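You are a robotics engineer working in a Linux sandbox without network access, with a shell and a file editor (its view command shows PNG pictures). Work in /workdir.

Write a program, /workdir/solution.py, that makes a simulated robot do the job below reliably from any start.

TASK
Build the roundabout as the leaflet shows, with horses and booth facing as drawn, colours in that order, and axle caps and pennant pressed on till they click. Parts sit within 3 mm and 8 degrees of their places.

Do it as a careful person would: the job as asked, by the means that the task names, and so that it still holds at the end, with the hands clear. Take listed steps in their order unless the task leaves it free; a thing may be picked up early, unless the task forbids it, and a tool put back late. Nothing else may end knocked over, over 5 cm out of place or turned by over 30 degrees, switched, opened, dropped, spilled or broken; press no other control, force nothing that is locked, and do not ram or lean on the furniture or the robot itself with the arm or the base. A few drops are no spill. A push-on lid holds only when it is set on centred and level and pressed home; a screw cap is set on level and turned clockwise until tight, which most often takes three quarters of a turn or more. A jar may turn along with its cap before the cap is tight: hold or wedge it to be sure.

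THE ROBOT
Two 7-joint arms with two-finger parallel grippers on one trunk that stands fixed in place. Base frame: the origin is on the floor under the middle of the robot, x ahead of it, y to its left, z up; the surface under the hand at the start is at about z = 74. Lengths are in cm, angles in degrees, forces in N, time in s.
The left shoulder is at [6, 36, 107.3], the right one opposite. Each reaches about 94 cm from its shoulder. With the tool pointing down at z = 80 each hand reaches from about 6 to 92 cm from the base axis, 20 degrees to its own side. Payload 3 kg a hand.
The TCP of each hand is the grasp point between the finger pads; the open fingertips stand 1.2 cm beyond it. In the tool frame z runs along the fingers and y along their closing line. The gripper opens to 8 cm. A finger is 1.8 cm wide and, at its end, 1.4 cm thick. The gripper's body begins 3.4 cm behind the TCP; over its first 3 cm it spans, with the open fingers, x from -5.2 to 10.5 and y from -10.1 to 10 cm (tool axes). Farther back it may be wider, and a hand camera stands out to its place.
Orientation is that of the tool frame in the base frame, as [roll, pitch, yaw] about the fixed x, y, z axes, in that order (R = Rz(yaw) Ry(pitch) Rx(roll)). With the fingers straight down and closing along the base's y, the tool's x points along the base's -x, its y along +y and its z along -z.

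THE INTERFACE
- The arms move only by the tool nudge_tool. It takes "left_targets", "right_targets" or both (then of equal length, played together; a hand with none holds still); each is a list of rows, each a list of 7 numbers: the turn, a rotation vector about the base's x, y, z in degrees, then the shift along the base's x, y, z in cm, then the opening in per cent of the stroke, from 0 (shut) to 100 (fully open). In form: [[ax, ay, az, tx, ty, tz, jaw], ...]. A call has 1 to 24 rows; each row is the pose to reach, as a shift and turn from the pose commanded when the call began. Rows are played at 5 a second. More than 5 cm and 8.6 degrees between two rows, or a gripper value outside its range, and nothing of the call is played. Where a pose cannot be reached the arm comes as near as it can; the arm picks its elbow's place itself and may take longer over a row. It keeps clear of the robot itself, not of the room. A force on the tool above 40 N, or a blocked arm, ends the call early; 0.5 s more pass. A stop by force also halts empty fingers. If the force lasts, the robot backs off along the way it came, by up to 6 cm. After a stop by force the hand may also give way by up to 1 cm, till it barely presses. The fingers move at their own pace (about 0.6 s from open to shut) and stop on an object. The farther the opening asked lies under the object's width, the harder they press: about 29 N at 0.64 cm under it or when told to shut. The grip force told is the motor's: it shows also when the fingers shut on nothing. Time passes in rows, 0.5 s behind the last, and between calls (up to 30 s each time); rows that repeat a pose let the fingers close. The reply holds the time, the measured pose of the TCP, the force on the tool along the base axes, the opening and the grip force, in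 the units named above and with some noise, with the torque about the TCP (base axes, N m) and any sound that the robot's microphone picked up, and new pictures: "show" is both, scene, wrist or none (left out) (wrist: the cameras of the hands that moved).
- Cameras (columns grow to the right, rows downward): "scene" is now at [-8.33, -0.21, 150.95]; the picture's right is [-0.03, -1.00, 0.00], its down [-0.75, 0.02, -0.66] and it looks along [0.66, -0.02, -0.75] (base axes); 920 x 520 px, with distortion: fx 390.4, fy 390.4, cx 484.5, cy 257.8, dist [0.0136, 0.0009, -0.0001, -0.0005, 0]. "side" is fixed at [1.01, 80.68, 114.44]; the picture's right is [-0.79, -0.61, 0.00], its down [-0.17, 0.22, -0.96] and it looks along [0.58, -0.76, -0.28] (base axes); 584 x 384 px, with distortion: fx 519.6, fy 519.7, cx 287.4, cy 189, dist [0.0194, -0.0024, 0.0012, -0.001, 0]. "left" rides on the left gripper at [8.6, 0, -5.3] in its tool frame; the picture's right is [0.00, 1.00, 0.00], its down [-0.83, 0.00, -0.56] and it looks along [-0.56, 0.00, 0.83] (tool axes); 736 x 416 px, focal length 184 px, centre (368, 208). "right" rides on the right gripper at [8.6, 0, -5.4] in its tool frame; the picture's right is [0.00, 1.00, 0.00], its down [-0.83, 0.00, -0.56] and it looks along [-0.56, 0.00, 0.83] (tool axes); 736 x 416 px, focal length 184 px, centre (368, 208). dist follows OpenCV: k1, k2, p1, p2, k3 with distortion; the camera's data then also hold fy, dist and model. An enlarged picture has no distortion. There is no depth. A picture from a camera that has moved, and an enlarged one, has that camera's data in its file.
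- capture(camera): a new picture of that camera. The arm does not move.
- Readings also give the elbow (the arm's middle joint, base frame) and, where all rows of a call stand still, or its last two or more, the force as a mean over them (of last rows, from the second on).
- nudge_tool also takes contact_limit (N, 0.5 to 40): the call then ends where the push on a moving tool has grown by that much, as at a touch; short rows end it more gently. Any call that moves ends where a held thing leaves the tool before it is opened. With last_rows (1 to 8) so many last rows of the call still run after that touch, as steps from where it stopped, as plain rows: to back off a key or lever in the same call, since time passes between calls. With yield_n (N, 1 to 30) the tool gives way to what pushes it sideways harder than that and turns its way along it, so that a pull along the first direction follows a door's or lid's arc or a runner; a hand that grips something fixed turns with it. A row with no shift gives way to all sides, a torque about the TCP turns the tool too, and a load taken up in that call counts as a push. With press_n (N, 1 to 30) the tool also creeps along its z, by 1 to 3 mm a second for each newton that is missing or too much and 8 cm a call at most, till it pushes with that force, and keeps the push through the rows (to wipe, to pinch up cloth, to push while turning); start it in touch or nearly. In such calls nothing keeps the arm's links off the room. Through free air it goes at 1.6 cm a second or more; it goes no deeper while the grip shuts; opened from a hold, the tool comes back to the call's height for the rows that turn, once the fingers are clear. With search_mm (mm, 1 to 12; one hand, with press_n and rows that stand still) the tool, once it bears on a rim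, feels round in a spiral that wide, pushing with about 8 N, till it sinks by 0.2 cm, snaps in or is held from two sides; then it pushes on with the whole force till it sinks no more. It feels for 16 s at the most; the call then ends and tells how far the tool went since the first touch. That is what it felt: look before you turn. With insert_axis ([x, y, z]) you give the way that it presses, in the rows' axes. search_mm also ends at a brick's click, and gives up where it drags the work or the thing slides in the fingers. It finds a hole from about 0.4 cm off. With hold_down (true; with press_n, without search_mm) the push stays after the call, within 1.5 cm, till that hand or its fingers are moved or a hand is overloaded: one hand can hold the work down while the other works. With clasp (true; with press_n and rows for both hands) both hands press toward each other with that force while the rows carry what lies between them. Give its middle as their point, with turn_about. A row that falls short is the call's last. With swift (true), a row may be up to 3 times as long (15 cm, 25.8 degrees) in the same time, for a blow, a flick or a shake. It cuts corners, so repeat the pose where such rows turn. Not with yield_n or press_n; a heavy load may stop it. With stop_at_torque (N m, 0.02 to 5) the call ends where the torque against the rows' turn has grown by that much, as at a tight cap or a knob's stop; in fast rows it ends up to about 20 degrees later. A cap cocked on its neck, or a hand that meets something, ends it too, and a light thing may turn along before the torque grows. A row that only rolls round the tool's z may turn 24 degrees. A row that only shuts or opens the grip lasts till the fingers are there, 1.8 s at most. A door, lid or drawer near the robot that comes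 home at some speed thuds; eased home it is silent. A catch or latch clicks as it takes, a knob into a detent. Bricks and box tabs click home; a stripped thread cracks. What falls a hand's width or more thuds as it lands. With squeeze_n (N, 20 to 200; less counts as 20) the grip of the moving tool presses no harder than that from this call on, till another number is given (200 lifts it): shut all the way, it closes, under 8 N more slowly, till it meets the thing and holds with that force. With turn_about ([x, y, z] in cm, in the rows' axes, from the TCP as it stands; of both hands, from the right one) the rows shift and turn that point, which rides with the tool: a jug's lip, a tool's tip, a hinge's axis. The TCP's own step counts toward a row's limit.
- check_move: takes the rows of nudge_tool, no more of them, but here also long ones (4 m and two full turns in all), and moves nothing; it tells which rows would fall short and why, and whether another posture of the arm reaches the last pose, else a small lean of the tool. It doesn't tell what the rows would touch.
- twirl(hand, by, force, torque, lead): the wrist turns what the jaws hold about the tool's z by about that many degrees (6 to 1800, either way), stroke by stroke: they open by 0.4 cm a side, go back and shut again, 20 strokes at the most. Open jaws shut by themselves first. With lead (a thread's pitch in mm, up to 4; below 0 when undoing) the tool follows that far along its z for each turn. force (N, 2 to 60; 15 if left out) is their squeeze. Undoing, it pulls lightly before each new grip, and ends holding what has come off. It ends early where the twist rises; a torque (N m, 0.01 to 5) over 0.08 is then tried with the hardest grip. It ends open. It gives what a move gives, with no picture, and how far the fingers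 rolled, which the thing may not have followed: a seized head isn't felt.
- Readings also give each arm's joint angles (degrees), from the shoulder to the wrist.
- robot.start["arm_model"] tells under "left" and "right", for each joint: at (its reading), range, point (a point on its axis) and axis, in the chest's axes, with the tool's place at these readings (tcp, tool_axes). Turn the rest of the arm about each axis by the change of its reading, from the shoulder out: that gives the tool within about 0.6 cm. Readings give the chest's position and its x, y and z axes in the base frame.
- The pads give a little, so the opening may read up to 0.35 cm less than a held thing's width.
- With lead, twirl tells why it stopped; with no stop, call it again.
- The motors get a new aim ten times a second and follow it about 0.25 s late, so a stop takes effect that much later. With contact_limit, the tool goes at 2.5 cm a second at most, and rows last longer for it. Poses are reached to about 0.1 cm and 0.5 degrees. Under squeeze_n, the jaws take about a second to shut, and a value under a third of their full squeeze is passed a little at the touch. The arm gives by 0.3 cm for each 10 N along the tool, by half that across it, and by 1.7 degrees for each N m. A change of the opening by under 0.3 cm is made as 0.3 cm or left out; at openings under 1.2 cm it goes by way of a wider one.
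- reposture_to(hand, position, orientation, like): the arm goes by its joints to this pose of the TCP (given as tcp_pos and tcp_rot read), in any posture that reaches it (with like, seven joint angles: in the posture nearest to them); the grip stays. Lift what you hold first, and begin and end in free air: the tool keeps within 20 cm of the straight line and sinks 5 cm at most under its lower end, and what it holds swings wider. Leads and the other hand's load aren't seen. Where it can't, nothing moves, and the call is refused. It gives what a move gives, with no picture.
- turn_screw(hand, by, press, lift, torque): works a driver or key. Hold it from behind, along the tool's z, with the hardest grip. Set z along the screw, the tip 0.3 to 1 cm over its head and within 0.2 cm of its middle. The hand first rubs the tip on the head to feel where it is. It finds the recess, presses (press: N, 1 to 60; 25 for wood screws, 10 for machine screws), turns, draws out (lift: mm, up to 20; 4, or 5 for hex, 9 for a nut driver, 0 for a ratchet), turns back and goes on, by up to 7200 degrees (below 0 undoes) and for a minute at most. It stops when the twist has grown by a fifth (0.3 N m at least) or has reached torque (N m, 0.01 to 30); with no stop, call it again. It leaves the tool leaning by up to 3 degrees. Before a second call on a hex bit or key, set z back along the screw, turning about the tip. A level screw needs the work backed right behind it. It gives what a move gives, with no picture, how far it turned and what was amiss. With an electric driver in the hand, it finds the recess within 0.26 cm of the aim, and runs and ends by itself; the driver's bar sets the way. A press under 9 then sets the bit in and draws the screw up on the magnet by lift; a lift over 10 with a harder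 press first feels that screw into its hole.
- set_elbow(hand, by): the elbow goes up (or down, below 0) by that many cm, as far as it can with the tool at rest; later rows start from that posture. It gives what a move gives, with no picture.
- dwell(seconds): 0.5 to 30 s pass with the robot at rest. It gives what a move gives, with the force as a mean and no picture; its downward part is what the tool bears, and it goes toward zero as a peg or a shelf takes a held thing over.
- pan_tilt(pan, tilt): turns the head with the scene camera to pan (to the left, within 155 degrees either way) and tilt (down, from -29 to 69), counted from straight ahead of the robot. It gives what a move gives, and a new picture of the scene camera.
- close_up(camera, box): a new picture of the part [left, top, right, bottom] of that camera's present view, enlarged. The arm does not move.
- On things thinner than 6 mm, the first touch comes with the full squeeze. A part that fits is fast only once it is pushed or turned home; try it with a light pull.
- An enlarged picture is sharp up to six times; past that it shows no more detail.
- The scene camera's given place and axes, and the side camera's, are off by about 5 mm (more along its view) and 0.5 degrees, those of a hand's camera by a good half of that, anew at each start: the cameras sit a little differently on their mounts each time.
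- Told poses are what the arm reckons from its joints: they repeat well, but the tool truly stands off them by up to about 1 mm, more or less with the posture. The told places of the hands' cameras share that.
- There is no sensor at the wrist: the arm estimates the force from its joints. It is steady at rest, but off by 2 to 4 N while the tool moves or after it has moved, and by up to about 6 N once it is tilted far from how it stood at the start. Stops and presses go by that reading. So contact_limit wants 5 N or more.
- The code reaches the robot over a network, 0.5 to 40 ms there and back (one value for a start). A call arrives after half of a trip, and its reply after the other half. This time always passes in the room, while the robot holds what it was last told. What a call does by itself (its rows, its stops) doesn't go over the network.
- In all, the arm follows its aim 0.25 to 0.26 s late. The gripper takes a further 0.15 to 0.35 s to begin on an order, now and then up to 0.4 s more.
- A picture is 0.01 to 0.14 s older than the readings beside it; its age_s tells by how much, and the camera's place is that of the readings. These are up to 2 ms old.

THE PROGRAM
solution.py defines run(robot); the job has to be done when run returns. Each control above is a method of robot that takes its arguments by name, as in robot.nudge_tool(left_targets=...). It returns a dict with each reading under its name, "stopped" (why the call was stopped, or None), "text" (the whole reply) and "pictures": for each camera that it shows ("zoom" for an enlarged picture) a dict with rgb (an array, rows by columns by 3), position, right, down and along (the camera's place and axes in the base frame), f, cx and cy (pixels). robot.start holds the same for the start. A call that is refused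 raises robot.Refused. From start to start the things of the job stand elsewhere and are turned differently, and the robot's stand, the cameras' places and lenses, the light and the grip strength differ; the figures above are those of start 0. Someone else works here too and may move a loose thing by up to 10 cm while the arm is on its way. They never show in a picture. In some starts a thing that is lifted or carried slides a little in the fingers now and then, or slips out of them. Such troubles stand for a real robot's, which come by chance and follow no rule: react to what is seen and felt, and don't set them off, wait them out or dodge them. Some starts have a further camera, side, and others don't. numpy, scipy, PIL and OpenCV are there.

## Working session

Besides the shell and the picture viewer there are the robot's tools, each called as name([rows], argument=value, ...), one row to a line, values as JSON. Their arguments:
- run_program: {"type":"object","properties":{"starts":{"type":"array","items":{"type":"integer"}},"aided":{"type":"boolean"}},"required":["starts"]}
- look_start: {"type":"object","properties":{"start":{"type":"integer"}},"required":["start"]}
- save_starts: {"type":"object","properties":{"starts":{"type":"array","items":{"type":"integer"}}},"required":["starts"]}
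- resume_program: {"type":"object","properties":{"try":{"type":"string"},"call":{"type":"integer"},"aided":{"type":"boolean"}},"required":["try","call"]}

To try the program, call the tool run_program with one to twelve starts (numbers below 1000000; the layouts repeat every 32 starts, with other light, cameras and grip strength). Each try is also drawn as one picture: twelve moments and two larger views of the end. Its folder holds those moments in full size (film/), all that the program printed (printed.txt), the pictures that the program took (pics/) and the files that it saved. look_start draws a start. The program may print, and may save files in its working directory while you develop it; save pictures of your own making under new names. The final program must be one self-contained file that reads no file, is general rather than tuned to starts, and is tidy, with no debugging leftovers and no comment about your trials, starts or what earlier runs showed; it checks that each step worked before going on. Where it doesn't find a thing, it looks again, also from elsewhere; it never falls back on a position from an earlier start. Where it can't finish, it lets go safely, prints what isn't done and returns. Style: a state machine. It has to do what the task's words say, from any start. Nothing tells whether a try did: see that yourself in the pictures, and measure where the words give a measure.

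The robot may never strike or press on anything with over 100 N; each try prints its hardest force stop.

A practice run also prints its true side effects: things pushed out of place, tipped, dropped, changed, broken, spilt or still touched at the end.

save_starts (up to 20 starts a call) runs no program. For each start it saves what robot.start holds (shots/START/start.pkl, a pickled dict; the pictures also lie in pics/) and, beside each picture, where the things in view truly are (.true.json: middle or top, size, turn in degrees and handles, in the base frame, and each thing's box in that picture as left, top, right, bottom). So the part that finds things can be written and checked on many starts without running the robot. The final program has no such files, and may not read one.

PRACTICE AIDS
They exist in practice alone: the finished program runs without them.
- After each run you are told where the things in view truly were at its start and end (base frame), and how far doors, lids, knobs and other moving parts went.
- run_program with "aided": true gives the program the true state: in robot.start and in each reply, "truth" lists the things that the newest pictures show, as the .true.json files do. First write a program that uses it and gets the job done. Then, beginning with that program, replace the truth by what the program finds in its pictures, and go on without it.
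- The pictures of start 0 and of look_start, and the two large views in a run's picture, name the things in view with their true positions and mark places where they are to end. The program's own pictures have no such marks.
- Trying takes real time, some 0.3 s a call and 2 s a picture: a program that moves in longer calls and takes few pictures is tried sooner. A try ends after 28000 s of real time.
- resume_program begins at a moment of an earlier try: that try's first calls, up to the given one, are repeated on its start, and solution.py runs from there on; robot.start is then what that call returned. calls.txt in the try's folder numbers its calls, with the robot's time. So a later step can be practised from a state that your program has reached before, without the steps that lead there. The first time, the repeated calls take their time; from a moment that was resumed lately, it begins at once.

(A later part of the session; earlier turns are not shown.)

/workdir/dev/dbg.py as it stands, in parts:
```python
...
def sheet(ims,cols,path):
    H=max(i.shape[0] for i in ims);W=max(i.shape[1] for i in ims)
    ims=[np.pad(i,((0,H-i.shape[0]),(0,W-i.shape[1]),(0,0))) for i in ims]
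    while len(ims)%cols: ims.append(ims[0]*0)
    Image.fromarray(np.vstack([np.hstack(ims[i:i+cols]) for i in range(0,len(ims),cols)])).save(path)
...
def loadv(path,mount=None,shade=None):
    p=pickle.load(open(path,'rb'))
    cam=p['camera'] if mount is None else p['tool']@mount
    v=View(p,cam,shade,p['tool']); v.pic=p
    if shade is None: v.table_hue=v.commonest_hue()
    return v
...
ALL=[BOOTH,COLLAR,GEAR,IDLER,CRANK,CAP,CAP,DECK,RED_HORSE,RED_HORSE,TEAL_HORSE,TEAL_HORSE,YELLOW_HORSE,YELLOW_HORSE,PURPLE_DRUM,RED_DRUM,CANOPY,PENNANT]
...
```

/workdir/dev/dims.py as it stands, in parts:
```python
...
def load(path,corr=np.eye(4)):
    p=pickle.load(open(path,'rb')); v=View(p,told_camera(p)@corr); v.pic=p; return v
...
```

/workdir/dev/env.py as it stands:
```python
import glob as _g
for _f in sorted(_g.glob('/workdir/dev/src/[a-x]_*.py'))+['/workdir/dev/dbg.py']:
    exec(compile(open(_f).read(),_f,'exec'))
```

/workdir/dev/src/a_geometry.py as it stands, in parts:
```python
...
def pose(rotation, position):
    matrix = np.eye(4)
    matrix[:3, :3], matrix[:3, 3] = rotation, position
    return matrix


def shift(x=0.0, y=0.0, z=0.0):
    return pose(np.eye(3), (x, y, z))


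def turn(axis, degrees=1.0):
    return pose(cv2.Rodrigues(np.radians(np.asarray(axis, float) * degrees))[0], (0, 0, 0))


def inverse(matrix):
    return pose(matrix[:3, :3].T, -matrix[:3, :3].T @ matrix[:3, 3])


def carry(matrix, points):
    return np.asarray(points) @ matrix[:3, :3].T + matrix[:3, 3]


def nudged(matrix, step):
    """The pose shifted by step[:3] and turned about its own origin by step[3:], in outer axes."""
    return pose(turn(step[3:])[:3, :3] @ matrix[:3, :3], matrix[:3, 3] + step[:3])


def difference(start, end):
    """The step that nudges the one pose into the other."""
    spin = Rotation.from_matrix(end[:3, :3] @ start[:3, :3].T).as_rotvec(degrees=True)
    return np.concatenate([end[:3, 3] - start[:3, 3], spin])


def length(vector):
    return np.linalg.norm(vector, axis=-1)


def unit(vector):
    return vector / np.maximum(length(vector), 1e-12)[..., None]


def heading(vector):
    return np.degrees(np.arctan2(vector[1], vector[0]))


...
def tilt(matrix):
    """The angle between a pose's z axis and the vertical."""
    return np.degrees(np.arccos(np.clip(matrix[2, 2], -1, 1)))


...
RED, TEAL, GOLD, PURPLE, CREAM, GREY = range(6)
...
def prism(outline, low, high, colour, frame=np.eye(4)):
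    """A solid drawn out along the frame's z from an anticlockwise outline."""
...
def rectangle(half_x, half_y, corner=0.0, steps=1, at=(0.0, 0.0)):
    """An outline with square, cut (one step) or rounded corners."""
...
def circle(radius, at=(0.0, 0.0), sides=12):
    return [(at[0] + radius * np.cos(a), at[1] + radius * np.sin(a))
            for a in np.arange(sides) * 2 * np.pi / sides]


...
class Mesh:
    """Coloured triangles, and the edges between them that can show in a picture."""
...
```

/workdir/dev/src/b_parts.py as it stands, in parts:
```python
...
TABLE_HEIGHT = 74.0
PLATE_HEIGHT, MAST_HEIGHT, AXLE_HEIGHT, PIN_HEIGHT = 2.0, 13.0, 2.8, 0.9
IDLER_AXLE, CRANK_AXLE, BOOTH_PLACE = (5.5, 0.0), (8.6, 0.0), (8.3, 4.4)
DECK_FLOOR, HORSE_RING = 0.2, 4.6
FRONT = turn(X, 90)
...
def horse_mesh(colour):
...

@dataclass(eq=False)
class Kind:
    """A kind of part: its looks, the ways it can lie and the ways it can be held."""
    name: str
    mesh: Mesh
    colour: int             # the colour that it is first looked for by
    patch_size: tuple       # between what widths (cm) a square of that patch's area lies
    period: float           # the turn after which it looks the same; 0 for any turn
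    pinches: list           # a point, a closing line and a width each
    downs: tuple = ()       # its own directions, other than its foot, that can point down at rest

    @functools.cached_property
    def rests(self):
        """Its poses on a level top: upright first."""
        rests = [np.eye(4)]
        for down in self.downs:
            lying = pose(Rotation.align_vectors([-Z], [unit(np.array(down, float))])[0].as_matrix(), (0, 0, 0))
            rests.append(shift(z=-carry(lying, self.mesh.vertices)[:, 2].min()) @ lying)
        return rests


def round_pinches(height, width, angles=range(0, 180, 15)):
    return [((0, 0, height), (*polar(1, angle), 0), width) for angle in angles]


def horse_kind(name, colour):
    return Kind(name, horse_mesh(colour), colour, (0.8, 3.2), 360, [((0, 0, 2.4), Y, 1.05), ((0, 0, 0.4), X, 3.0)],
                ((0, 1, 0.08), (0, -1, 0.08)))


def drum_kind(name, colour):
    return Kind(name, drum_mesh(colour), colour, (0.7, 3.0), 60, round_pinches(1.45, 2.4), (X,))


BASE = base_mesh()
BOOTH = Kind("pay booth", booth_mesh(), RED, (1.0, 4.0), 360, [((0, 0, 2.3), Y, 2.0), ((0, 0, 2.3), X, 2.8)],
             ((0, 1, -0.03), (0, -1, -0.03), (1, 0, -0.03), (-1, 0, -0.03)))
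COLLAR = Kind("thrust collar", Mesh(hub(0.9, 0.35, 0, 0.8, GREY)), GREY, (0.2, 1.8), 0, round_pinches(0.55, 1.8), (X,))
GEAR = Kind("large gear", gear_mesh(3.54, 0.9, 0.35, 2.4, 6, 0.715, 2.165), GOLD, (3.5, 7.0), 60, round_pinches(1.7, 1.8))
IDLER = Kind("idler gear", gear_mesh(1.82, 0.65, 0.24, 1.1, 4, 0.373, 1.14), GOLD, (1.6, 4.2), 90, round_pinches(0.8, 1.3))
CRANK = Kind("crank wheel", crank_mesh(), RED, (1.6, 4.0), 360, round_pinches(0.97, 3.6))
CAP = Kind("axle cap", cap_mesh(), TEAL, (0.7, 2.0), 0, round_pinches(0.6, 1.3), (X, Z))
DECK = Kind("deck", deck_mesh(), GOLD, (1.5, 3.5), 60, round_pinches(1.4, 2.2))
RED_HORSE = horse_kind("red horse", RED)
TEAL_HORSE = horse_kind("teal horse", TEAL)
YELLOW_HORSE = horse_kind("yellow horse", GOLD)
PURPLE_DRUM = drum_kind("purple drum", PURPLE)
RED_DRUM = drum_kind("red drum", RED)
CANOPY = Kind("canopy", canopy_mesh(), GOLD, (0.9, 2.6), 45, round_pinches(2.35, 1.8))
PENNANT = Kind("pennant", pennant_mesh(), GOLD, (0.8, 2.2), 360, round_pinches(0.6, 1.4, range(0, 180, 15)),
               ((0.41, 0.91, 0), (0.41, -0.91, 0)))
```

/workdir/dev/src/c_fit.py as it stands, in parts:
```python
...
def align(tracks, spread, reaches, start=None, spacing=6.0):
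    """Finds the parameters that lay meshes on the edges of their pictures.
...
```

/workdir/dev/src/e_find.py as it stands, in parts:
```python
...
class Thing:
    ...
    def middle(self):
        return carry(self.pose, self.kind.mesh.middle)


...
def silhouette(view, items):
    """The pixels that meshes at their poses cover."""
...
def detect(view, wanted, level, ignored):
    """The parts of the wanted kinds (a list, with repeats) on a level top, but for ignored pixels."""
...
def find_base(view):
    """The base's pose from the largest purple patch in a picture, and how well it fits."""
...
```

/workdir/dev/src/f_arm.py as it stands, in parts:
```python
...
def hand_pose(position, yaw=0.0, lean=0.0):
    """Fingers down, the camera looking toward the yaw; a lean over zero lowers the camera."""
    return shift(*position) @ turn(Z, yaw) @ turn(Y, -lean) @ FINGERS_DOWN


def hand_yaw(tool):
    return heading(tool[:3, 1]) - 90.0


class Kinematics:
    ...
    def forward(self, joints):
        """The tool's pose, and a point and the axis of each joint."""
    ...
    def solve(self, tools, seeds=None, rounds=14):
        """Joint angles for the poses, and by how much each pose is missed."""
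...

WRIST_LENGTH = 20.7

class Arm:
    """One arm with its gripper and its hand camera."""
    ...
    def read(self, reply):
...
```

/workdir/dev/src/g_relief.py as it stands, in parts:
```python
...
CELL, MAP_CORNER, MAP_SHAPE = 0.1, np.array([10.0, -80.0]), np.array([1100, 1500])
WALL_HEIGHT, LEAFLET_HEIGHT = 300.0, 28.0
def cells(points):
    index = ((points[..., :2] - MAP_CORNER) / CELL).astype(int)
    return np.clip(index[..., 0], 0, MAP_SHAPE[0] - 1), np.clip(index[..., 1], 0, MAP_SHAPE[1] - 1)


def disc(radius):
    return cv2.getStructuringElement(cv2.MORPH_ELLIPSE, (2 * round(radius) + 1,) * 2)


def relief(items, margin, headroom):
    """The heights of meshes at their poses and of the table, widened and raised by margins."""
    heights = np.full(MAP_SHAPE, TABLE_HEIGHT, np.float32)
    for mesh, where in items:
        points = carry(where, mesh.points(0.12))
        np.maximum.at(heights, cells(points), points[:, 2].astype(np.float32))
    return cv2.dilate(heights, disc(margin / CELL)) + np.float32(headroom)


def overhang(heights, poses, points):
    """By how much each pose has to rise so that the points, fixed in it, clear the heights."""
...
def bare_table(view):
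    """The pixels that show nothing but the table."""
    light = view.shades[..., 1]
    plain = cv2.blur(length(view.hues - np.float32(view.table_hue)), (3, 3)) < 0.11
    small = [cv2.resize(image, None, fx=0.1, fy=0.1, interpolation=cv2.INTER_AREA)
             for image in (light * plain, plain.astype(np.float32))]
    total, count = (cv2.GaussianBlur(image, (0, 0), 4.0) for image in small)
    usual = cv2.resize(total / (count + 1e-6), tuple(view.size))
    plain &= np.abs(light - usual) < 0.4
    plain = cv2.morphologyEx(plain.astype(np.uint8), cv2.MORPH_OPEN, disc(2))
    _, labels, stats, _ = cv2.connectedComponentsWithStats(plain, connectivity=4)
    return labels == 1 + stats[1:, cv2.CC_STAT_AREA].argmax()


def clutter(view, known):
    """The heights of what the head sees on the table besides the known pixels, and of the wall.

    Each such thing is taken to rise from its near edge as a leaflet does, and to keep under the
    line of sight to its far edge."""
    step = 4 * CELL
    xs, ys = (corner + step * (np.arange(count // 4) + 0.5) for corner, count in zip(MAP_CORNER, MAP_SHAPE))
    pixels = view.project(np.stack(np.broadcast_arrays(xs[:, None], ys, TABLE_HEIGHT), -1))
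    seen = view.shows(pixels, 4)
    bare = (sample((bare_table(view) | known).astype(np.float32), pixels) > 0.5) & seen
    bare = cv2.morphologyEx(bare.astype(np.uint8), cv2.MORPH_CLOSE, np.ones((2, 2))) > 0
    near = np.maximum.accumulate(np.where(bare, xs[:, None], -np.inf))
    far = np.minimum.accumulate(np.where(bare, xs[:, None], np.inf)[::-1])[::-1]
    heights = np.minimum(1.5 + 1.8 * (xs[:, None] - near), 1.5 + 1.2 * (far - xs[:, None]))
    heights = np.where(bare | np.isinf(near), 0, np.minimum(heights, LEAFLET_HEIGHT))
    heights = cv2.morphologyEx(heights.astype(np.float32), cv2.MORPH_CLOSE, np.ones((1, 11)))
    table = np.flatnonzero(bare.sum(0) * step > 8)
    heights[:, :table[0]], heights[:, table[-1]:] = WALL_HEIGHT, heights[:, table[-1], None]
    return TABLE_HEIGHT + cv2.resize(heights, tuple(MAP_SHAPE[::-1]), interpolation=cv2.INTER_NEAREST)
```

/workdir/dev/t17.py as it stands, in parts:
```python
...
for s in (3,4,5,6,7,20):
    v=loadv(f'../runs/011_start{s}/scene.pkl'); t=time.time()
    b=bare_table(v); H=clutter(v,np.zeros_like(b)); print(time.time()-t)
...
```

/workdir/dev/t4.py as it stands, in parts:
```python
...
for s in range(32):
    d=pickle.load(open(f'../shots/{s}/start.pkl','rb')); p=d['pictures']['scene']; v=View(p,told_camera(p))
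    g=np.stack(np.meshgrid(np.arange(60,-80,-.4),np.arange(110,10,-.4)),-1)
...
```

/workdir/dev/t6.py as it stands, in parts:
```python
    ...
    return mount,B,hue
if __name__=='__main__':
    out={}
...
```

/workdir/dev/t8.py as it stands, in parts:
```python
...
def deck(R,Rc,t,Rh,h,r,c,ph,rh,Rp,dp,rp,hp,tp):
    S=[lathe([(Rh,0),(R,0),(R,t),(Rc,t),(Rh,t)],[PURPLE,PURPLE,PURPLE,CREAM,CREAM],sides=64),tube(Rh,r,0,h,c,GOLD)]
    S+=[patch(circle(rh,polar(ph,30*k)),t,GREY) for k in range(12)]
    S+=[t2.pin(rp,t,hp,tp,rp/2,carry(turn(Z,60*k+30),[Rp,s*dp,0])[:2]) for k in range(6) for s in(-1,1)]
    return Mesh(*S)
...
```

View /workdir/dev/s1.png

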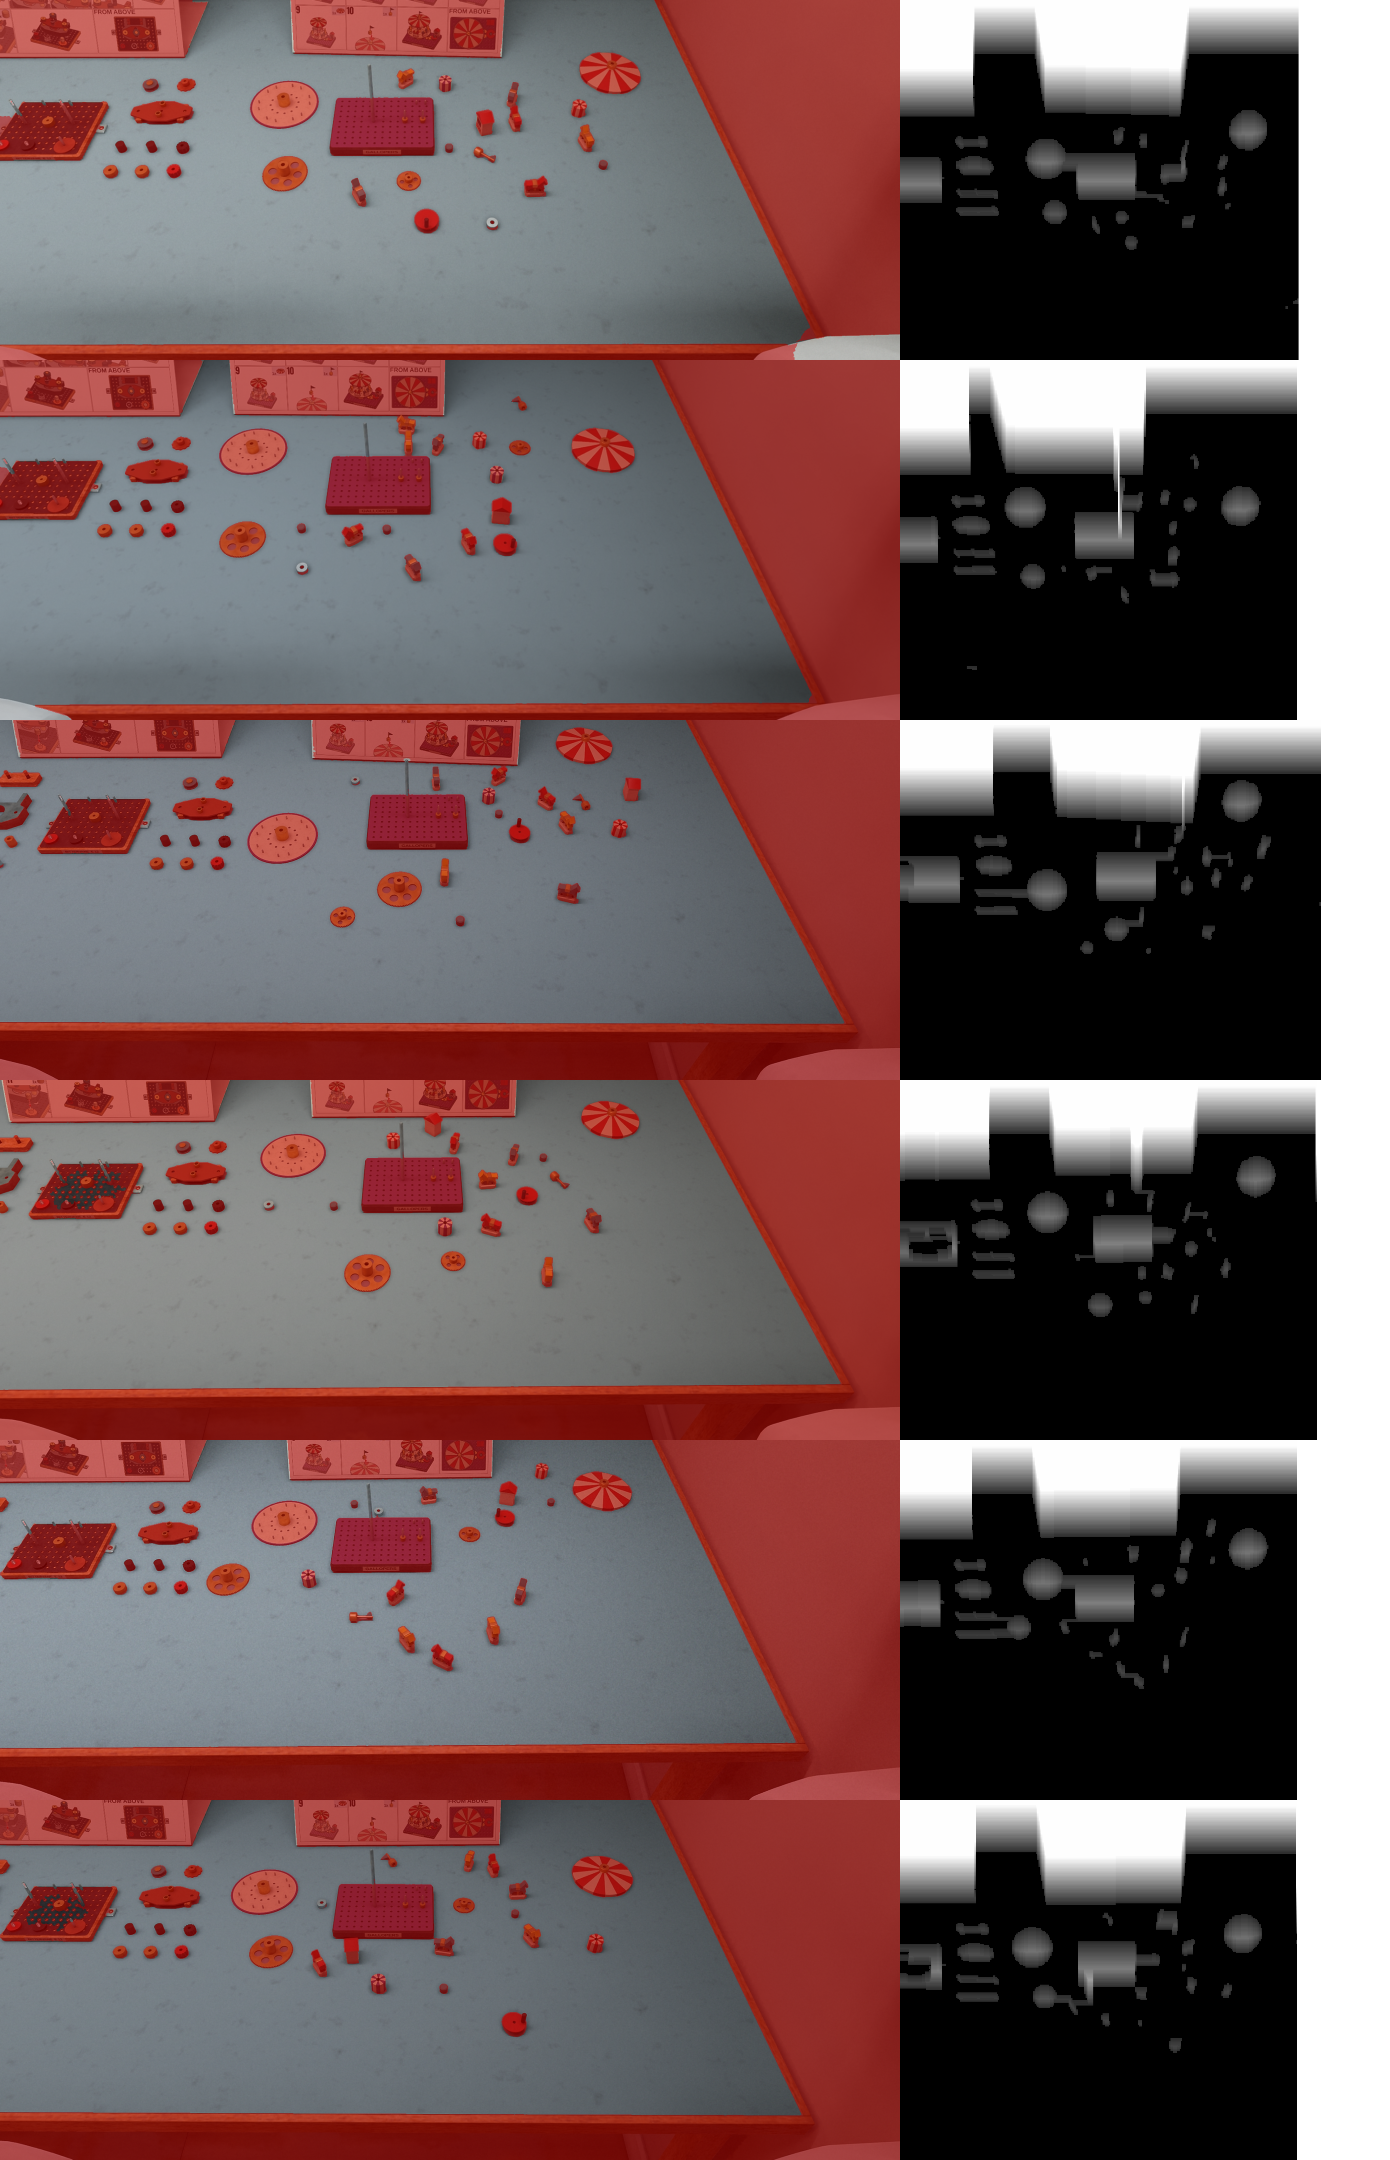

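```bash
cd /workdir/dev; python - <<'EOF'
p='src/g_relief.py'; s=open(p).read()
s=s.replace('''    """The heights of meshes at their poses and of the table, widened and raised by margins."""
    heights = np.full(MAP_SHAPE, TABLE_HEIGHT, np.float32)''','''    """The heights of meshes at their poses, widened and raised by margins."""
    heights = np.zeros(MAP_SHAPE, np.float32)''')
s=s.replace("plain &= np.abs(light - usual) < 0.4","plain &= (light > usual - 0.4) & (light < usual + 0.25)")
s=s.replace('''    heights = np.where(bare | np.isinf(near), 0, np.minimum(heights, LEAFLET_HEIGHT))
''','''    heights = np.where(bare, 0, np.where(np.isinf(near), -TABLE_HEIGHT, np.minimum(heights, LEAFLET_HEIGHT)))
''')
open(p,'w').write(s)

p='src/b_parts.py'; s=open(p).read()
s=s.replace('''    downs: tuple = ()       # its own directions, other than its foot, that can point down at rest
''','''    downs: tuple = ()       # its own directions, other than its foot, that can point down at rest
    lying_pinches: list = None
''')
s=s.replace('''    return Kind(name, horse_mesh(colour), colour, (0.8, 3.2), 360, [((0, 0, 2.4), Y, 1.05), ((0, 0, 0.4), X, 3.0)],
                ((0, 1, 0.08), (0, -1, 0.08)))''','''    return Kind(name, horse_mesh(colour), colour, (0.8, 3.2), 360, [((-0.1, 0, 2.4), Y, 1.05)],
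                ((0, 1, 0.08), (0, -1, 0.08)), [((-0.1, 0, 2.4), Y, 1.05), ((0, 0, 0.4), X, 3.0)])''')
s=s.replace('''360, round_pinches(0.6, 1.4, range(0, 180, 15)),
               ((0.41, 0.91, 0), (0.41, -0.91, 0)))''','''360, round_pinches(0.6, 1.4, (75, 90, 105)),
               ((0.36, 0.93, 0), (0.36, -0.93, 0)), round_pinches(0.5, 1.4, (-21, 0, 21, 90)))''')
s+='''

@dataclass(eq=False)
class Seat:
    """A part's place in the base's frame."""
    kind: Kind
    pose: np.ndarray
    entry: float            # the height of the tip of the pin that it goes on
    fall: float = 0.15      # how far it may slide down after it is let go
    pressed: bool = False
    on_deck: bool = False


DECK_HEIGHT = 3.2


def mast_seat(kind, height):
    return Seat(kind, shift(z=height), MAST_HEIGHT, fall=3.0)


def horse_seat(kind, slot):
    where = turn(Z, 60 * slot) @ shift(0, -HORSE_RING, DECK_HEIGHT + DECK_FLOOR)
    return Seat(kind, where, DECK_HEIGHT + PIN_HEIGHT, on_deck=True)


# The leaflet's steps, in their order. The slots count anticlockwise from the front of the deck.
SEATS = [
    Seat(BOOTH, shift(*BOOTH_PLACE), PIN_HEIGHT), mast_seat(COLLAR, 0.0),
    mast_seat(GEAR, 0.8), Seat(IDLER, shift(*IDLER_AXLE, 0.8), AXLE_HEIGHT, fall=0.5),
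    Seat(CRANK, shift(*CRANK_AXLE, 0.8), AXLE_HEIGHT, fall=0.5),
    *(Seat(CAP, shift(*axle, 1.92), AXLE_HEIGHT, fall=0.0, pressed=True) for axle in (IDLER_AXLE, CRANK_AXLE)),
    mast_seat(DECK, DECK_HEIGHT),
    horse_seat(RED_HORSE, 3), horse_seat(RED_HORSE, 0),
    horse_seat(YELLOW_HORSE, 2), horse_seat(YELLOW_HORSE, 5),
    horse_seat(TEAL_HORSE, 4), horse_seat(TEAL_HORSE, 1),
    mast_seat(PURPLE_DRUM, 5.2), mast_seat(RED_DRUM, 7.4),
    mast_seat(CANOPY, 9.6),
    Seat(PENNANT, shift(z=12.25), MAST_HEIGHT, fall=0.0, pressed=True),
]
'''
open(p,'w').write(s)
EOF
cat > src/h_plan.py <<'EOF'


# ---------------------------------------------------------------------------------------------
# The hand's shape, in the tool frame
# ---------------------------------------------------------------------------------------------

PAD_HALF_WIDTH, FINGERTIP = 0.875, 1.2
SIDE = turn(Z, 90) @ FRONT
FINGER = Mesh(prism([(0, -0.55), (1.17, -2.3), (1.17, -3.65), (2.57, -3.65), (2.57, -2.3), (1.45, -0.3),
                     (1.45, FINGERTIP), (0, FINGERTIP)], -PAD_HALF_WIDTH, PAD_HALF_WIDTH, GREY, SIDE))
HAND = [Mesh(prism([(-3.16, -10.5), (3.16, -10.5), (3.16, -9.5), (1.72, -3.65), (-1.72, -3.65), (-3.16, -9.5)],
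                   -10.2, 10.2, GREY, FRONT)),
        Mesh(prism(rectangle(1.65, 1.5, at=(-3.65, 0)), -8.1, -4.3, GREY)),
        Mesh(prism([(3.0, -9.4), (8.4, -7.4), (8.2, -6.6), (2.8, -8.6)], -0.4, 0.4, GREY, FRONT)),
        Mesh(prism(rectangle(1.3, 1.3), -1.3, 1.3, GREY, shift(9.3, 0, -6.4) @ turn(Y, -34)))]
WRIST = Mesh(prism(circle(4.6), -26.0, -10.0, GREY))


def finger_poses(opening):
    return [turn(Z, spin) @ shift(y=opening / 2) for spin in (0, 180)]


@functools.cache
def hand_points(opening, spacing=0.4):
    fingers = [carry(where, FINGER.points(spacing / 2)) for where in finger_poses(opening)]
    return np.concatenate([*fingers, *(mesh.points(spacing) for mesh in HAND), WRIST.points(2.5 * spacing)])


# ---------------------------------------------------------------------------------------------
# Planning: which hand takes a part, how it holds it and where it lets go
# ---------------------------------------------------------------------------------------------

GAP = 0.35                      # between a part and each opened finger
LOWEST_LEAN, HIGHEST_LEAN = -46.0, 31.0
LEANS = (LOWEST_LEAN, -38.0, -29.0, -20.0, -10.0, 0.0, 10.0, 20.0, HIGHEST_LEAN, 37.0)
INSETS = (0.28, 0.4, 0.55, 0.75)    # how far inside the pads' lower edges a part is pinched
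STANDS = 16.0                   # the tilt from which a part that is let go settles upright
DETOUR_COST = 6.0


@dataclass
class Grips:
    """Ways to hold a part: the tool's pose in the part's frame, the part's width and a cost."""
    tools: np.ndarray
    widths: np.ndarray
    costs: np.ndarray

    def __getitem__(self, which):
        return Grips(self.tools[which], self.widths[which], self.costs[which])

    def best(self, count, extra=0.0):
        """The cheapest ones, if any, after some further costs."""
        costs = self.costs + extra
        order = np.argsort(costs)[:count]
        return Grips(self.tools, self.widths, costs)[order[np.isfinite(costs[order])]]


def grips_of(thing):
    kind, found = thing.kind, []
    for point, axis, width in (tilt(thing.pose) > STANDS and kind.lying_pinches) or kind.pinches:
        for closing in (thing.pose[:3, :3] @ axis, -thing.pose[:3, :3] @ axis):
            roll = np.degrees(np.arcsin(np.clip(closing[2], -1, 1)))
            if abs(roll) > 30:
                continue
            frame = (inverse(thing.pose) @ shift(*carry(thing.pose, point))
                     @ turn(Z, heading(closing) - 90) @ turn(X, roll))
            found += [(frame @ hold, width, cost + abs(roll) / 8) for hold, cost in holds()]
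    return Grips(*map(np.array, zip(*found))) if found else Grips(np.zeros((0, 4, 4)), *np.zeros((2, 0)))


@functools.cache
def holds():
    """The tool's poses about a pinched point, each with a cost."""
    return [(hand_pose((0, 0, 0), 0, lean)
             @ shift(-np.clip(0.016 * lean, inset - PAD_HALF_WIDTH, PAD_HALF_WIDTH - inset), 0, inset - FINGERTIP),
             ((lean + 12) / 40) ** 2 + 8 * (0.75 - inset) ** 2)
            for lean in LEANS for inset in INSETS]


def lean_of(tool):
    """How far a tool is leant about its closing line."""
    level = unit(np.cross(tool[:3, 1], Z))
    return np.degrees(np.arctan2(tool[:3, 2] @ level, -tool[2, 2]))


def set_down(kind, grip):
    """The tool's pose that stands a part on the floor as upright as the hand can lean, and how far
    the part then is from resting on its foot or, if it is upside down now, on its side."""
    upright = lean_of(grip)
    lean = np.clip(upright, LOWEST_LEAN, HIGHEST_LEAN)
    tool = hand_pose(grip[:3, 3], hand_yaw(grip), lean)
    low = carry(tool @ inverse(grip), kind.mesh.vertices)[:, 2].min()
    short = abs(upright - lean)
    return shift(z=0.04 - low) @ tool, min(short, abs(short - 90) + 5)


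@dataclass
class Plan:
    arm: Arm
    thing: Thing
    grip: np.ndarray        # the tool's pose in the part's frame
    width: float
    target: np.ndarray      # the part's pose when it is let go
    seated: bool            # whether that is on its seat rather than on the table
    cost: float

    @property
    def pick(self):
        return self.thing.pose @ self.grip

    @property
    def place(self):
        return self.target @ self.grip


class Planner:
    """Weighs the ways to move one part among all that stands around it."""

    def __init__(self, site, thing):
        self.site, self.thing = site, thing
        loose = [(other.kind.mesh, other.pose) for other in site.loose if other is not thing]
        near = np.maximum(relief(loose, 0.4, 0.3), cv2.dilate(site.clutter, disc(0.6 / CELL)))
        self.tight = np.maximum.reduce([near, relief(site.assembly(), 0.2, 0.12),
                                        np.full(MAP_SHAPE, TABLE_HEIGHT + 0.12, np.float32)])
        self.roomy = cv2.dilate(self.tight, disc(0.4 / CELL))
        self.wide = cv2.dilate(self.tight, disc(1.5 / CELL)) + np.float32(1.0)

    def wide_with_part(self):
        return np.maximum(self.wide, relief([(self.thing.kind.mesh, self.thing.pose)], 1.5, 1.0))

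    def strain(self, arm, tools):
        """A cost of each pose for an arm; infinite where it can't be taken."""
        kinematics = arm.kinematics
        joints, miss = kinematics.solve(tools)
        room = np.minimum(joints - kinematics.limits[:, 0], kinematics.limits[:, 1] - joints)
        room[:, 3] = np.minimum(room[:, 3], joints[:, 3] - STRAIGHT_ELBOW)
        elbows, wrists = kinematics.forward(joints)[1][:, (3, 5)].transpose(1, 0, 2)
        ring = np.array([(x, y, -5.0) for x, y in circle(7.0, sides=8)])
        links = np.concatenate([elbows[:, None] + 1.3 * ring, (elbows + wrists)[:, None] / 2 + ring,
                                wrists[:, None] + ring], axis=1)
        clear = (self.wide[cells(links)] < links[..., 2]).all(1)
        across = np.maximum(-tools[:, 1, 3] * np.sign(kinematics.shoulder[1]), 0)
        costs = 3 * (np.maximum(1 - room / 30, 0) ** 2).sum(1) + (across / 25) ** 2
        return np.where((miss < 0.3) & (room.min(1) > 5) & clear, costs, np.inf)

    def weigh(self, arms, tools, widths, fall=0.0, heights=None):
        """For each arm a cost of each pose of the opened hand, and how far each pose has to rise."""
        shape = tools.shape[:-2]
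        tools, widths = tools.reshape(-1, 4, 4), np.broadcast_to(widths, shape).ravel()
        keys = np.column_stack([(tools[:, :3].reshape(-1, 12) + 0.00123).round(2), widths])
        _, first, back = np.unique(keys, axis=0, return_index=True, return_inverse=True)
        tools, widths = tools[first], widths[first]
        rises, cramped = np.zeros((2, len(tools)))
        for width in set(widths):
            which, points = np.flatnonzero(widths == width), hand_points(width + 2 * GAP)
            rises[which] = np.maximum(overhang(self.tight if heights is None else heights, tools[which], points), 0)
            which = which[rises[which] <= fall]
            cramped[which] = overhang(self.roomy, tools[which], points) > rises[which] + 0.01
        clear = np.flatnonzero(rises <= fall)
        tools[:, 2, 3] += rises
        costs = {arm: np.full(len(tools), np.inf) for arm in arms}
        for arm in arms if len(clear) else ():
            costs[arm][clear] = self.strain(arm, tools[clear]) + (2 * rises + cramped)[clear]
        return {arm: cost[back].reshape(shape) for arm, cost in costs.items()}, rises[back].reshape(shape)

    def picks(self, arms):
        """For each arm the grips with which it can take the part where it lies."""
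        grips = grips_of(self.thing)
        heights = np.maximum(self.tight, relief([(self.thing.kind.mesh, self.thing.pose)], 0.12, 0.06))
        costs, _ = self.weigh(arms, self.thing.pose @ grips.tools, grips.widths, heights=heights)
        return {arm: grips.best(2000, costs[arm]) for arm in arms}

    def to_seat(self, arm, grips, seat):
        """The plans that bring the part straight to its seat."""
        spins = np.arange(0, 360, seat.kind.period or 15)
        targets = np.array([self.site.where(seat) @ turn(Z, spin) for spin in spins])
        grips = grips[grips.tools[:, 2, 2] < -0.6]
        costs, rises = self.weigh([arm], targets @ grips.tools[:, None], grips.widths[:, None], seat.fall)
        return self.plans(arm, grips, np.broadcast_to(targets, (*rises.shape, 4, 4)), rises, costs[arm], True)

    def to_table(self, arm, grips, seat=None):
        """The plans that stand the part on a free spot, from where it can go on to a seat."""
        kind = self.thing.kind
        stood = [set_down(kind, grip) for grip in grips.tools]
        grips = grips.best(16, np.array([np.inf if short > STANDS else short / 8 for _, short in stood]))
        if not len(grips.costs) or not len(self.spots):
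            return []
        tools = self.spots @ np.array([set_down(kind, grip)[0] for grip in grips.tools])[:, None]
        costs, rises = self.weigh([arm], tools, grips.widths[:, None], fall=0.9)
        costs = costs[arm] + DETOUR_COST + (self.onward(seat) if seat else 0.0)
        return self.plans(arm, grips, tools @ np.linalg.inv(grips.tools)[:, None], rises, costs, False)

    def plans(self, arm, grips, targets, rises, costs, seated):
        costs = costs + grips.costs[:, None]
        best = [np.unravel_index(index, costs.shape) for index in np.argsort(costs, axis=None)[:400]]
        return [Plan(arm, self.thing, grips.tools[at[0]], grips.widths[at[0]], shift(z=rises[at]) @ targets[at],
                     seated, costs[at]) for at in best if np.isfinite(costs[at])]

    @functools.cached_property
    def spots(self):
        """Upright poses on free spots of the table that both arms reach."""
        free = (self.site.clutter > 0) & (self.tight < TABLE_HEIGHT + 0.2)
        room = cv2.distanceTransform(free.astype(np.uint8), cv2.DIST_L2, 5) * CELL - self.thing.kind.mesh.radius
        grid = np.array(list(itertools.product(np.arange(38.0, 66), np.arange(-30.0, 30))))
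        room = np.minimum(room[cells(grid)], 7.0)
        chosen = {np.argmax(room - 0.15 * length(grid - ideal)) for ideal in ((48, -14), (48, 0), (48, 14))}
        return np.array([shift(*grid[index], TABLE_HEIGHT) @ turn(Z, spin)
                         for index in sorted(chosen) if room[index] > 2.0 for spin in range(0, 360, 30)])

    @functools.cache
    def onward(self, seat):
        """From each of the free spots, the cost of the best plan to the seat."""
        grips, best = grips_of(Thing(seat.kind, np.eye(4))), np.full(len(self.spots), np.inf)
        for arm in self.site.arms:
            plans = self.to_seat(arm, grips, seat)[:40]
            if plans:
                tools = self.spots[:, None] @ np.array([plan.grip for plan in plans])
                costs, _ = self.weigh([arm], tools, np.array([plan.width for plan in plans]))
                best = np.minimum(best, (costs[arm] + [plan.cost for plan in plans]).min(1))
        return best

    def options(self, picks, seat):
        """All plans for the grips of each arm, the best first."""
        plans = [plan for arm, grips in picks.items() for plan in self.to_seat(arm, grips, seat)] if seat else []
        if min((plan.cost for plan in plans), default=np.inf) > DETOUR_COST + 2:
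            plans += [plan for arm, grips in picks.items() for plan in self.to_table(arm, grips, seat)]
        return sorted(plans, key=lambda plan: plan.cost)


class Site:
    """What is known to be on the table."""

    def __init__(self, arms, base, clutter):
        self.arms, self.base, self.clutter = arms, base, clutter
        self.loose, self.fitted = [], {}
        self.deck_spin = 0.0

    def where(self, seat):
        return self.base @ turn(Z, self.deck_spin * seat.on_deck) @ seat.pose

    def assembly(self):
        return [(BASE, self.base)] + [(thing.kind.mesh, thing.pose) for thing in self.fitted.values()]
EOF
sed -i 's/^WRIST_LENGTH = 20.7$/WRIST_LENGTH, STRAIGHT_ELBOW = 20.7, 27.0/' src/f_arm.py
cat > t18.py <<'EOF'
from env import *
class R: pass
def fake(s):
    r=R(); r.start=pickle.load(open(f'../shots/{s}/start.pkl','rb')); return r
def survey(s):
    f=f'det{s}.pkl'; v=loadv(f'../runs/011_start{s}/scene.pkl')
    if not os.path.exists(f):
        B,sc=find_base(v); cam=v.camera
        Bt=shift(round((B[0,3]-64.7)/5)*5+64.7,round((B[1,3]-8)/5)*5+8,76)@turn(Z,-90)
        x=align([(BASE,v,lambda x:inverse(nudged(cam,x))@Bt)],[.5]*6,[3,2,2],start=difference(cam,Bt@inverse(B)@cam)); v.camera=nudged(cam,x)
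        th=detect(v,ALL,74,silhouette(v,[(BASE,Bt)]))
        pickle.dump((Bt,v.camera,[(ALL.index(t.kind),t.pose,t.score) for t in th]),open(f,'wb'))
    Bt,v.camera,th=pickle.load(open(f,'rb')); th=[Thing(ALL[k],p,sc) for k,p,sc in th]
    known=cv2.dilate(silhouette(v,[(BASE,Bt)]+[(t.kind.mesh,t.pose) for t in th]),disc(8))>0
    r=fake(s); site=Site([Arm(r,'left'),Arm(r,'right')],Bt,clutter(v,known)); site.loose=th
    return site
def show(p): return f'{p.arm.side[0]} {"seat" if p.seated else "table"} c{p.cost:.1f} pick {p.pick[:3,3].round(1)} y{hand_yaw(p.pick):.0f} l{lean_of(p.pick):.0f} place {p.place[:3,3].round(1)} y{hand_yaw(p.place):.0f} l{lean_of(p.place):.0f} inset{1.2-carry(inverse(p.grip),p.thing.kind.pinches[0][0])[2]:.2f}'
if __name__=='__main__':
  for s in map(int,sys.argv[1:]):
    site=survey(s); print('start',s,site.base[:3,3])
    for seat in SEATS:
        for k in range(3):
            t=time.time(); plans=[]
            for th in site.loose:
                if th.kind is seat.kind:
                    P=Planner(site,th); plans+=P.options(P.picks(site.arms),seat)
            if not plans: print(seat.kind.name,'NONE'); site.fitted[seat]=Thing(seat.kind,site.where(seat)); break
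            p=min(plans,key=lambda p:p.cost); print(f'{seat.kind.name:14s}',show(p),f'fall {p.target[2,3]-(site.where(seat)[2,3] if p.seated else 74):.2f} t{time.time()-t:.1f}')
            if p.seated: site.loose.remove(p.thing); site.fitted[seat]=Thing(seat.kind,site.where(seat)); break
            p.thing.pose=shift(*p.target[:2,3],74)@turn(Z,heading(p.target[:,0]))
EOF
python t18.py 3
```

```text
start 3 [64.7  8.  76. ]
pay booth      r seat c0.0 pick [ 64.6 -11.4  76.8] y15 l-10 place [69.1 -0.3 78.8] y-270 l-10 inset0.75 fall 0.00 t0.8
thrust collar  r seat c6.5 pick [ 44.7 -11.   75.6] y45 l-46 place [64.5  8.  79.1] y-180 l-46 inset0.28 fall 1.46 t0.3
large gear     l seat c2.0 pick [54.4 22.1 76.4] y-159 l-46 place [64.7  7.8 79.2] y-90 l-46 inset0.55 fall 0.00 t0.8
idler gear     l seat c1.1 pick [53.   1.7 75.6] y1 l0 place [64.7  2.5 78.4] y-105 l0 inset0.40 fall 0.00 t0.4
crank wheel    l seat c1.3 pick [45.  -1.2 75.6] y-226 l-10 place [64.7 -0.6 78.4] y-135 l-10 inset0.55 fall 0.00 t0.6
axle cap       r seat c1.1 pick [59.8 -5.1 75.4] y75 l0 place [64.7  2.5 79.3] y-240 l0 inset0.40 fall 0.00 t0.7
axle cap       r seat c2.0 pick [ 56.1 -30.6  75.6] y60 l-29 place [64.7 -0.6 79.5] y-90 l-29 inset0.28 fall 0.00 t0.4
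deck           l seat c0.4 pick [71.2 24.9 75.8] y39 l-38 place [64.6  7.8 81. ] y-120 l-38 inset0.75 fall 0.00 t0.7
red horse      r seat c0.6 pick [ 50.6 -18.1  76.8] y-267 l-38 place [69.3  7.7 82.2] y-90 l-38 inset0.75 fall 0.00 t0.3
red horse      l seat c0.9 pick [ 65.3 -16.9  76.8] y-171 l-38 place [60.1  8.3 82.2] y90 l-38 inset0.75 fall 0.00 t0.1
yellow horse   r seat c3.8 pick [ 60.8 -28.5  76.9] y16 l31 place [66.8  3.9 82.3] y30 l31 inset0.75 fall 0.00 t0.9
yellow horse   l table c7.7 pick [76.4  2.5 76.8] y-227 l0 place [48.  -1.9 76.9] y-120 l0 inset0.75 fall 0.04 t0.7
yellow horse   l seat c0.4 pick [48.1 -1.8 76.8] y60 l-38 place [62.6 12.1 82.2] y30 l-38 inset0.75 fall 0.00 t0.2
teal horse     l seat c1.7 pick [49.4  9.4 76.8] y-152 l-38 place [67.2 11.8 82.2] y-30 l-38 inset0.75 fall 0.00 t0.3
teal horse     r seat c0.5 pick [ 71.5 -17.1  76.8] y-202 l-38 place [62.2  4.2 82.2] y-210 l-38 inset0.75 fall 0.00 t0.1
purple drum    r seat c0.7 pick [75.4 -5.1 75.9] y-109 l-38 place [64.5  8.  83.1] y-165 l-38 inset0.75 fall 0.00 t0.7
red drum       r seat c0.3 pick [ 68.9 -28.9  75.9] y-36 l-29 place [64.8  7.9 85.3] y-60 l-29 inset0.75 fall 0.00 t0.8
canopy         r seat c0.5 pick [ 79.5 -37.   77. ] y-202 l0 place [64.7  8.  88.6] y15 l0 inset0.55 fall 0.00 t0.5
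pennant        r table c11.1 pick [ 59.  -10.   75.6] y52 l-38 place [48.3 -0.9 75.7] y-69 l-46 inset0.34 fall 0.72 t0.8
pennant        l seat c1.1 pick [48.4 -1.1 75.4] y-177 l0 place [64.7  8.  89.6] y-105 l0 inset0.40 fall 0.00 t0.2
```

```bash
cd /workdir/dev; python - <<'EOF'
p='src/h_plan.py'; s=open(p).read()
s=s.replace('''def set_down(kind, grip):
    """The tool's pose that stands a part on the floor as upright as the hand can lean, and how far
    the part then is from resting on its foot or, if it is upside down now, on its side."""''','''def set_down(thing, grip):
    """The tool's pose that stands a part on the floor as upright as the hand can lean, and how far
    the part then is from resting on its foot or, if it was upside down, on its side."""''')
s=s.replace('''    low = carry(tool @ inverse(grip), kind.mesh.vertices)[:, 2].min()
    short = abs(upright - lean)
    return shift(z=0.04 - low) @ tool, min(short, abs(short - 90) + 5)''','''    low = carry(tool @ inverse(grip), thing.kind.mesh.vertices)[:, 2].min()
    return shift(z=0.04 - low) @ tool, abs(abs(upright - lean) - 90 * (tilt(thing.pose) > 135))''')
s=s.replace('''        kind = self.thing.kind
        stood = [set_down(kind, grip) for grip in grips.tools]''','''        stood = [set_down(self.thing, grip) for grip in grips.tools]''')
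s=s.replace("[set_down(kind, grip)[0] for","[set_down(self.thing, grip)[0] for")
s=s.replace('''    def __init__(self, site, thing):
        self.site, self.thing = site, thing''','''    def __init__(self, site, thing, seat):
        self.site, self.thing, self.seat = site, thing, seat''')
s=s.replace('''"""Weighs the ways to move one part among all that stands around it."""''','''"""Weighs the ways to move one part to a seat or, with no seat, out of the way."""''')
s=s.replace('''    def to_seat(self, arm, grips, seat):
        """The plans that bring the part straight to its seat."""
''','''    def to_seat(self, arm, grips):
        """The plans that bring the part straight to its seat."""
        seat = self.seat
''')
s=s.replace("def to_table(self, arm, grips, seat=None):","def to_table(self, arm, grips):")
s=s.replace("(self.onward(seat) if seat else 0.0)","(self.onward if self.seat else 0.0)")
s=s.replace('''    @functools.cache
    def onward(self, seat):''','''    @functools.cached_property
    def onward(self):''')
s=s.replace("grips_of(Thing(seat.kind, np.eye(4)))","grips_of(Thing(self.thing.kind, np.eye(4)))")
s=s.replace("self.to_seat(arm, grips, seat)[:40]","self.to_seat(arm, grips)[:40]")
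s=s.replace("def options(self, picks, seat):","def options(self, picks):")
s=s.replace("self.to_seat(arm, grips, seat)] if seat else []","self.to_seat(arm, grips)] if self.seat else []")
s=s.replace("self.to_table(arm, grips, seat)]","self.to_table(arm, grips)]")
open(p,'w').write(s)
p='t18.py'; s=open(p).read()
s=s.replace("P=Planner(site,th); plans+=P.options(P.picks(site.arms),seat)","P=Planner(site,th,seat); plans+=P.options(P.picks(site.arms))")
open(p,'w').write(s)
EOF
python t18.py 3 4 5 6 7 20 | grep -E "start|table|NONE|pennant|c[3-9]\."
```

```text
start 3 [64.7  8.  76. ]
thrust collar  r seat c6.5 pick [ 44.7 -11.   75.6] y45 l-46 place [64.5  8.  79.1] y-180 l-46 inset0.28 fall 1.46 t0.4
yellow horse   r seat c3.8 pick [ 60.8 -28.5  76.9] y16 l31 place [66.8  3.9 82.3] y30 l31 inset0.75 fall 0.00 t0.9
yellow horse   l table c7.7 pick [76.4  2.5 76.8] y-227 l0 place [48.  -1.9 76.9] y-120 l0 inset0.75 fall 0.04 t0.7
pennant        l table c12.2 pick [ 58.7 -10.3  75.8] y-128 l-46 place [48.7  0.8 75.6] y-129 l31 inset0.35 fall 0.63 t0.8
pennant        l seat c1.1 pick [48.1  0.1 75.4] y-75 l0 place [64.7  8.  89.6] y-105 l0 inset0.40 fall 0.00 t0.2
start 4 [64.7  8.  76. ]
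thrust collar  l seat c6.4 pick [47.1 17.8 75.6] y-255 l-46 place [64.8  8.2 79.1] y60 l-46 inset0.28 fall 1.46 t0.3
yellow horse NONE
yellow horse NONE
teal horse     r table c6.5 pick [74.3 -4.2 76.9] y-24 l-10 place [ 48.  -14.   76.9] y-60 l-10 inset0.75 fall 0.04 t1.2
pennant NONE
start 5 [69.7  3.  76. ]
thrust collar  l seat c6.7 pick [81.3 13.6 75.6] y-180 l-46 place [69.6  2.8 79.1] y-105 l-46 inset0.28 fall 1.46 t0.3
yellow horse   r seat c4.0 pick [ 68.6 -25.6  76.8] y21 l37 place [67.3  6.9 82.2] y30 l37 inset0.75 fall 0.00 t0.1
teal horse     r table c7.7 pick [80.5 -2.2 77.2] y-177 l-10 place [ 48.1 -14.   77.3] y30 l-10 inset0.40 fall 0.04 t0.7
pennant NONE
start 6 [69.7  3.  76. ]
pay booth      r table c7.6 pick [85.6 -2.8 76.8] y43 l31 place [ 41.1 -10.9  76.8] y-150 l31 inset0.75 fall 0.04 t1.0
thrust collar  l seat c6.4 pick [64.9 26.5 75.6] y-120 l-46 place [69.5  2.8 79.1] y-135 l-46 inset0.28 fall 1.46 t0.3
red horse      r table c6.7 pick [80.5 -6.9 76.9] y-18 l10 place [47.9  0.  76.9] y-180 l10 inset0.75 fall 0.04 t0.9
pennant NONE
start 7 [69.7  8.  76. ]
thrust collar  l seat c8.9 pick [79.2  7.4 75.6] y75 l-38 place [69.7  8.1 79.6] y75 l-38 inset0.28 fall 1.99 t0.9
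teal horse NONE
pennant NONE
start 20 [69.7  8.  76. ]
thrust collar  l seat c6.4 pick [71.9 18.3 75.6] y-255 l-46 place [69.5  7.9 79.1] y-150 l-46 inset0.28 fall 1.46 t0.3
pennant NONE
```

```bash
cd /workdir/dev; cat > t19.py <<'EOF'
from t18 import *
ims=[]
for s in (4,5,6,7,20):
    site=survey(s); v=loadv(f'../runs/011_start{s}/scene.pkl'); v.camera=pickle.load(open(f'det{s}.pkl','rb'))[1]
    for t in site.loose:
        if t.kind is PENNANT or t.score<.72: print(s,t.kind.name,t.middle.round(1),round(t.score,2),round(tilt(t.pose)),t.pose[:3,0].round(2))
    H=site.clutter; h=np.clip((H-74)*12+(H>74)*50,0,255).astype(np.uint8); h=np.dstack([h]*3)
    h[...,1]=np.maximum(h[...,1],(relief([(t.kind.mesh,t.pose) for t in site.loose]+site.assembly(),0.1,0)>0)*160)
    ims.append(np.ascontiguousarray(h[200:900,250:1300][::-2,::-2]))
sheet(ims,3,'s1.png')
EOF
python t19.py
```

```text
4 pennant [65.5 65.5 75.8] 0.7 0 [-0.77 -0.64  0.  ]
4 yellow horse [92.1 62.  74.6] 0.56 96 [0.92 0.38 0.  ]
5 pennant [ 75.3 -29.5  74.5] 0.82 90 [-0.15  0.92 -0.36]
6 pennant [65.  73.4 75.8] 0.73 0 [ 0.76 -0.65  0.  ]
7 pennant [53.7  9.  74.5] 0.77 90 [ 0.93  0.01 -0.36]
20 pennant [84.5  6.3 74.5] 0.78 90 [-0.42  0.83 -0.36]
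```

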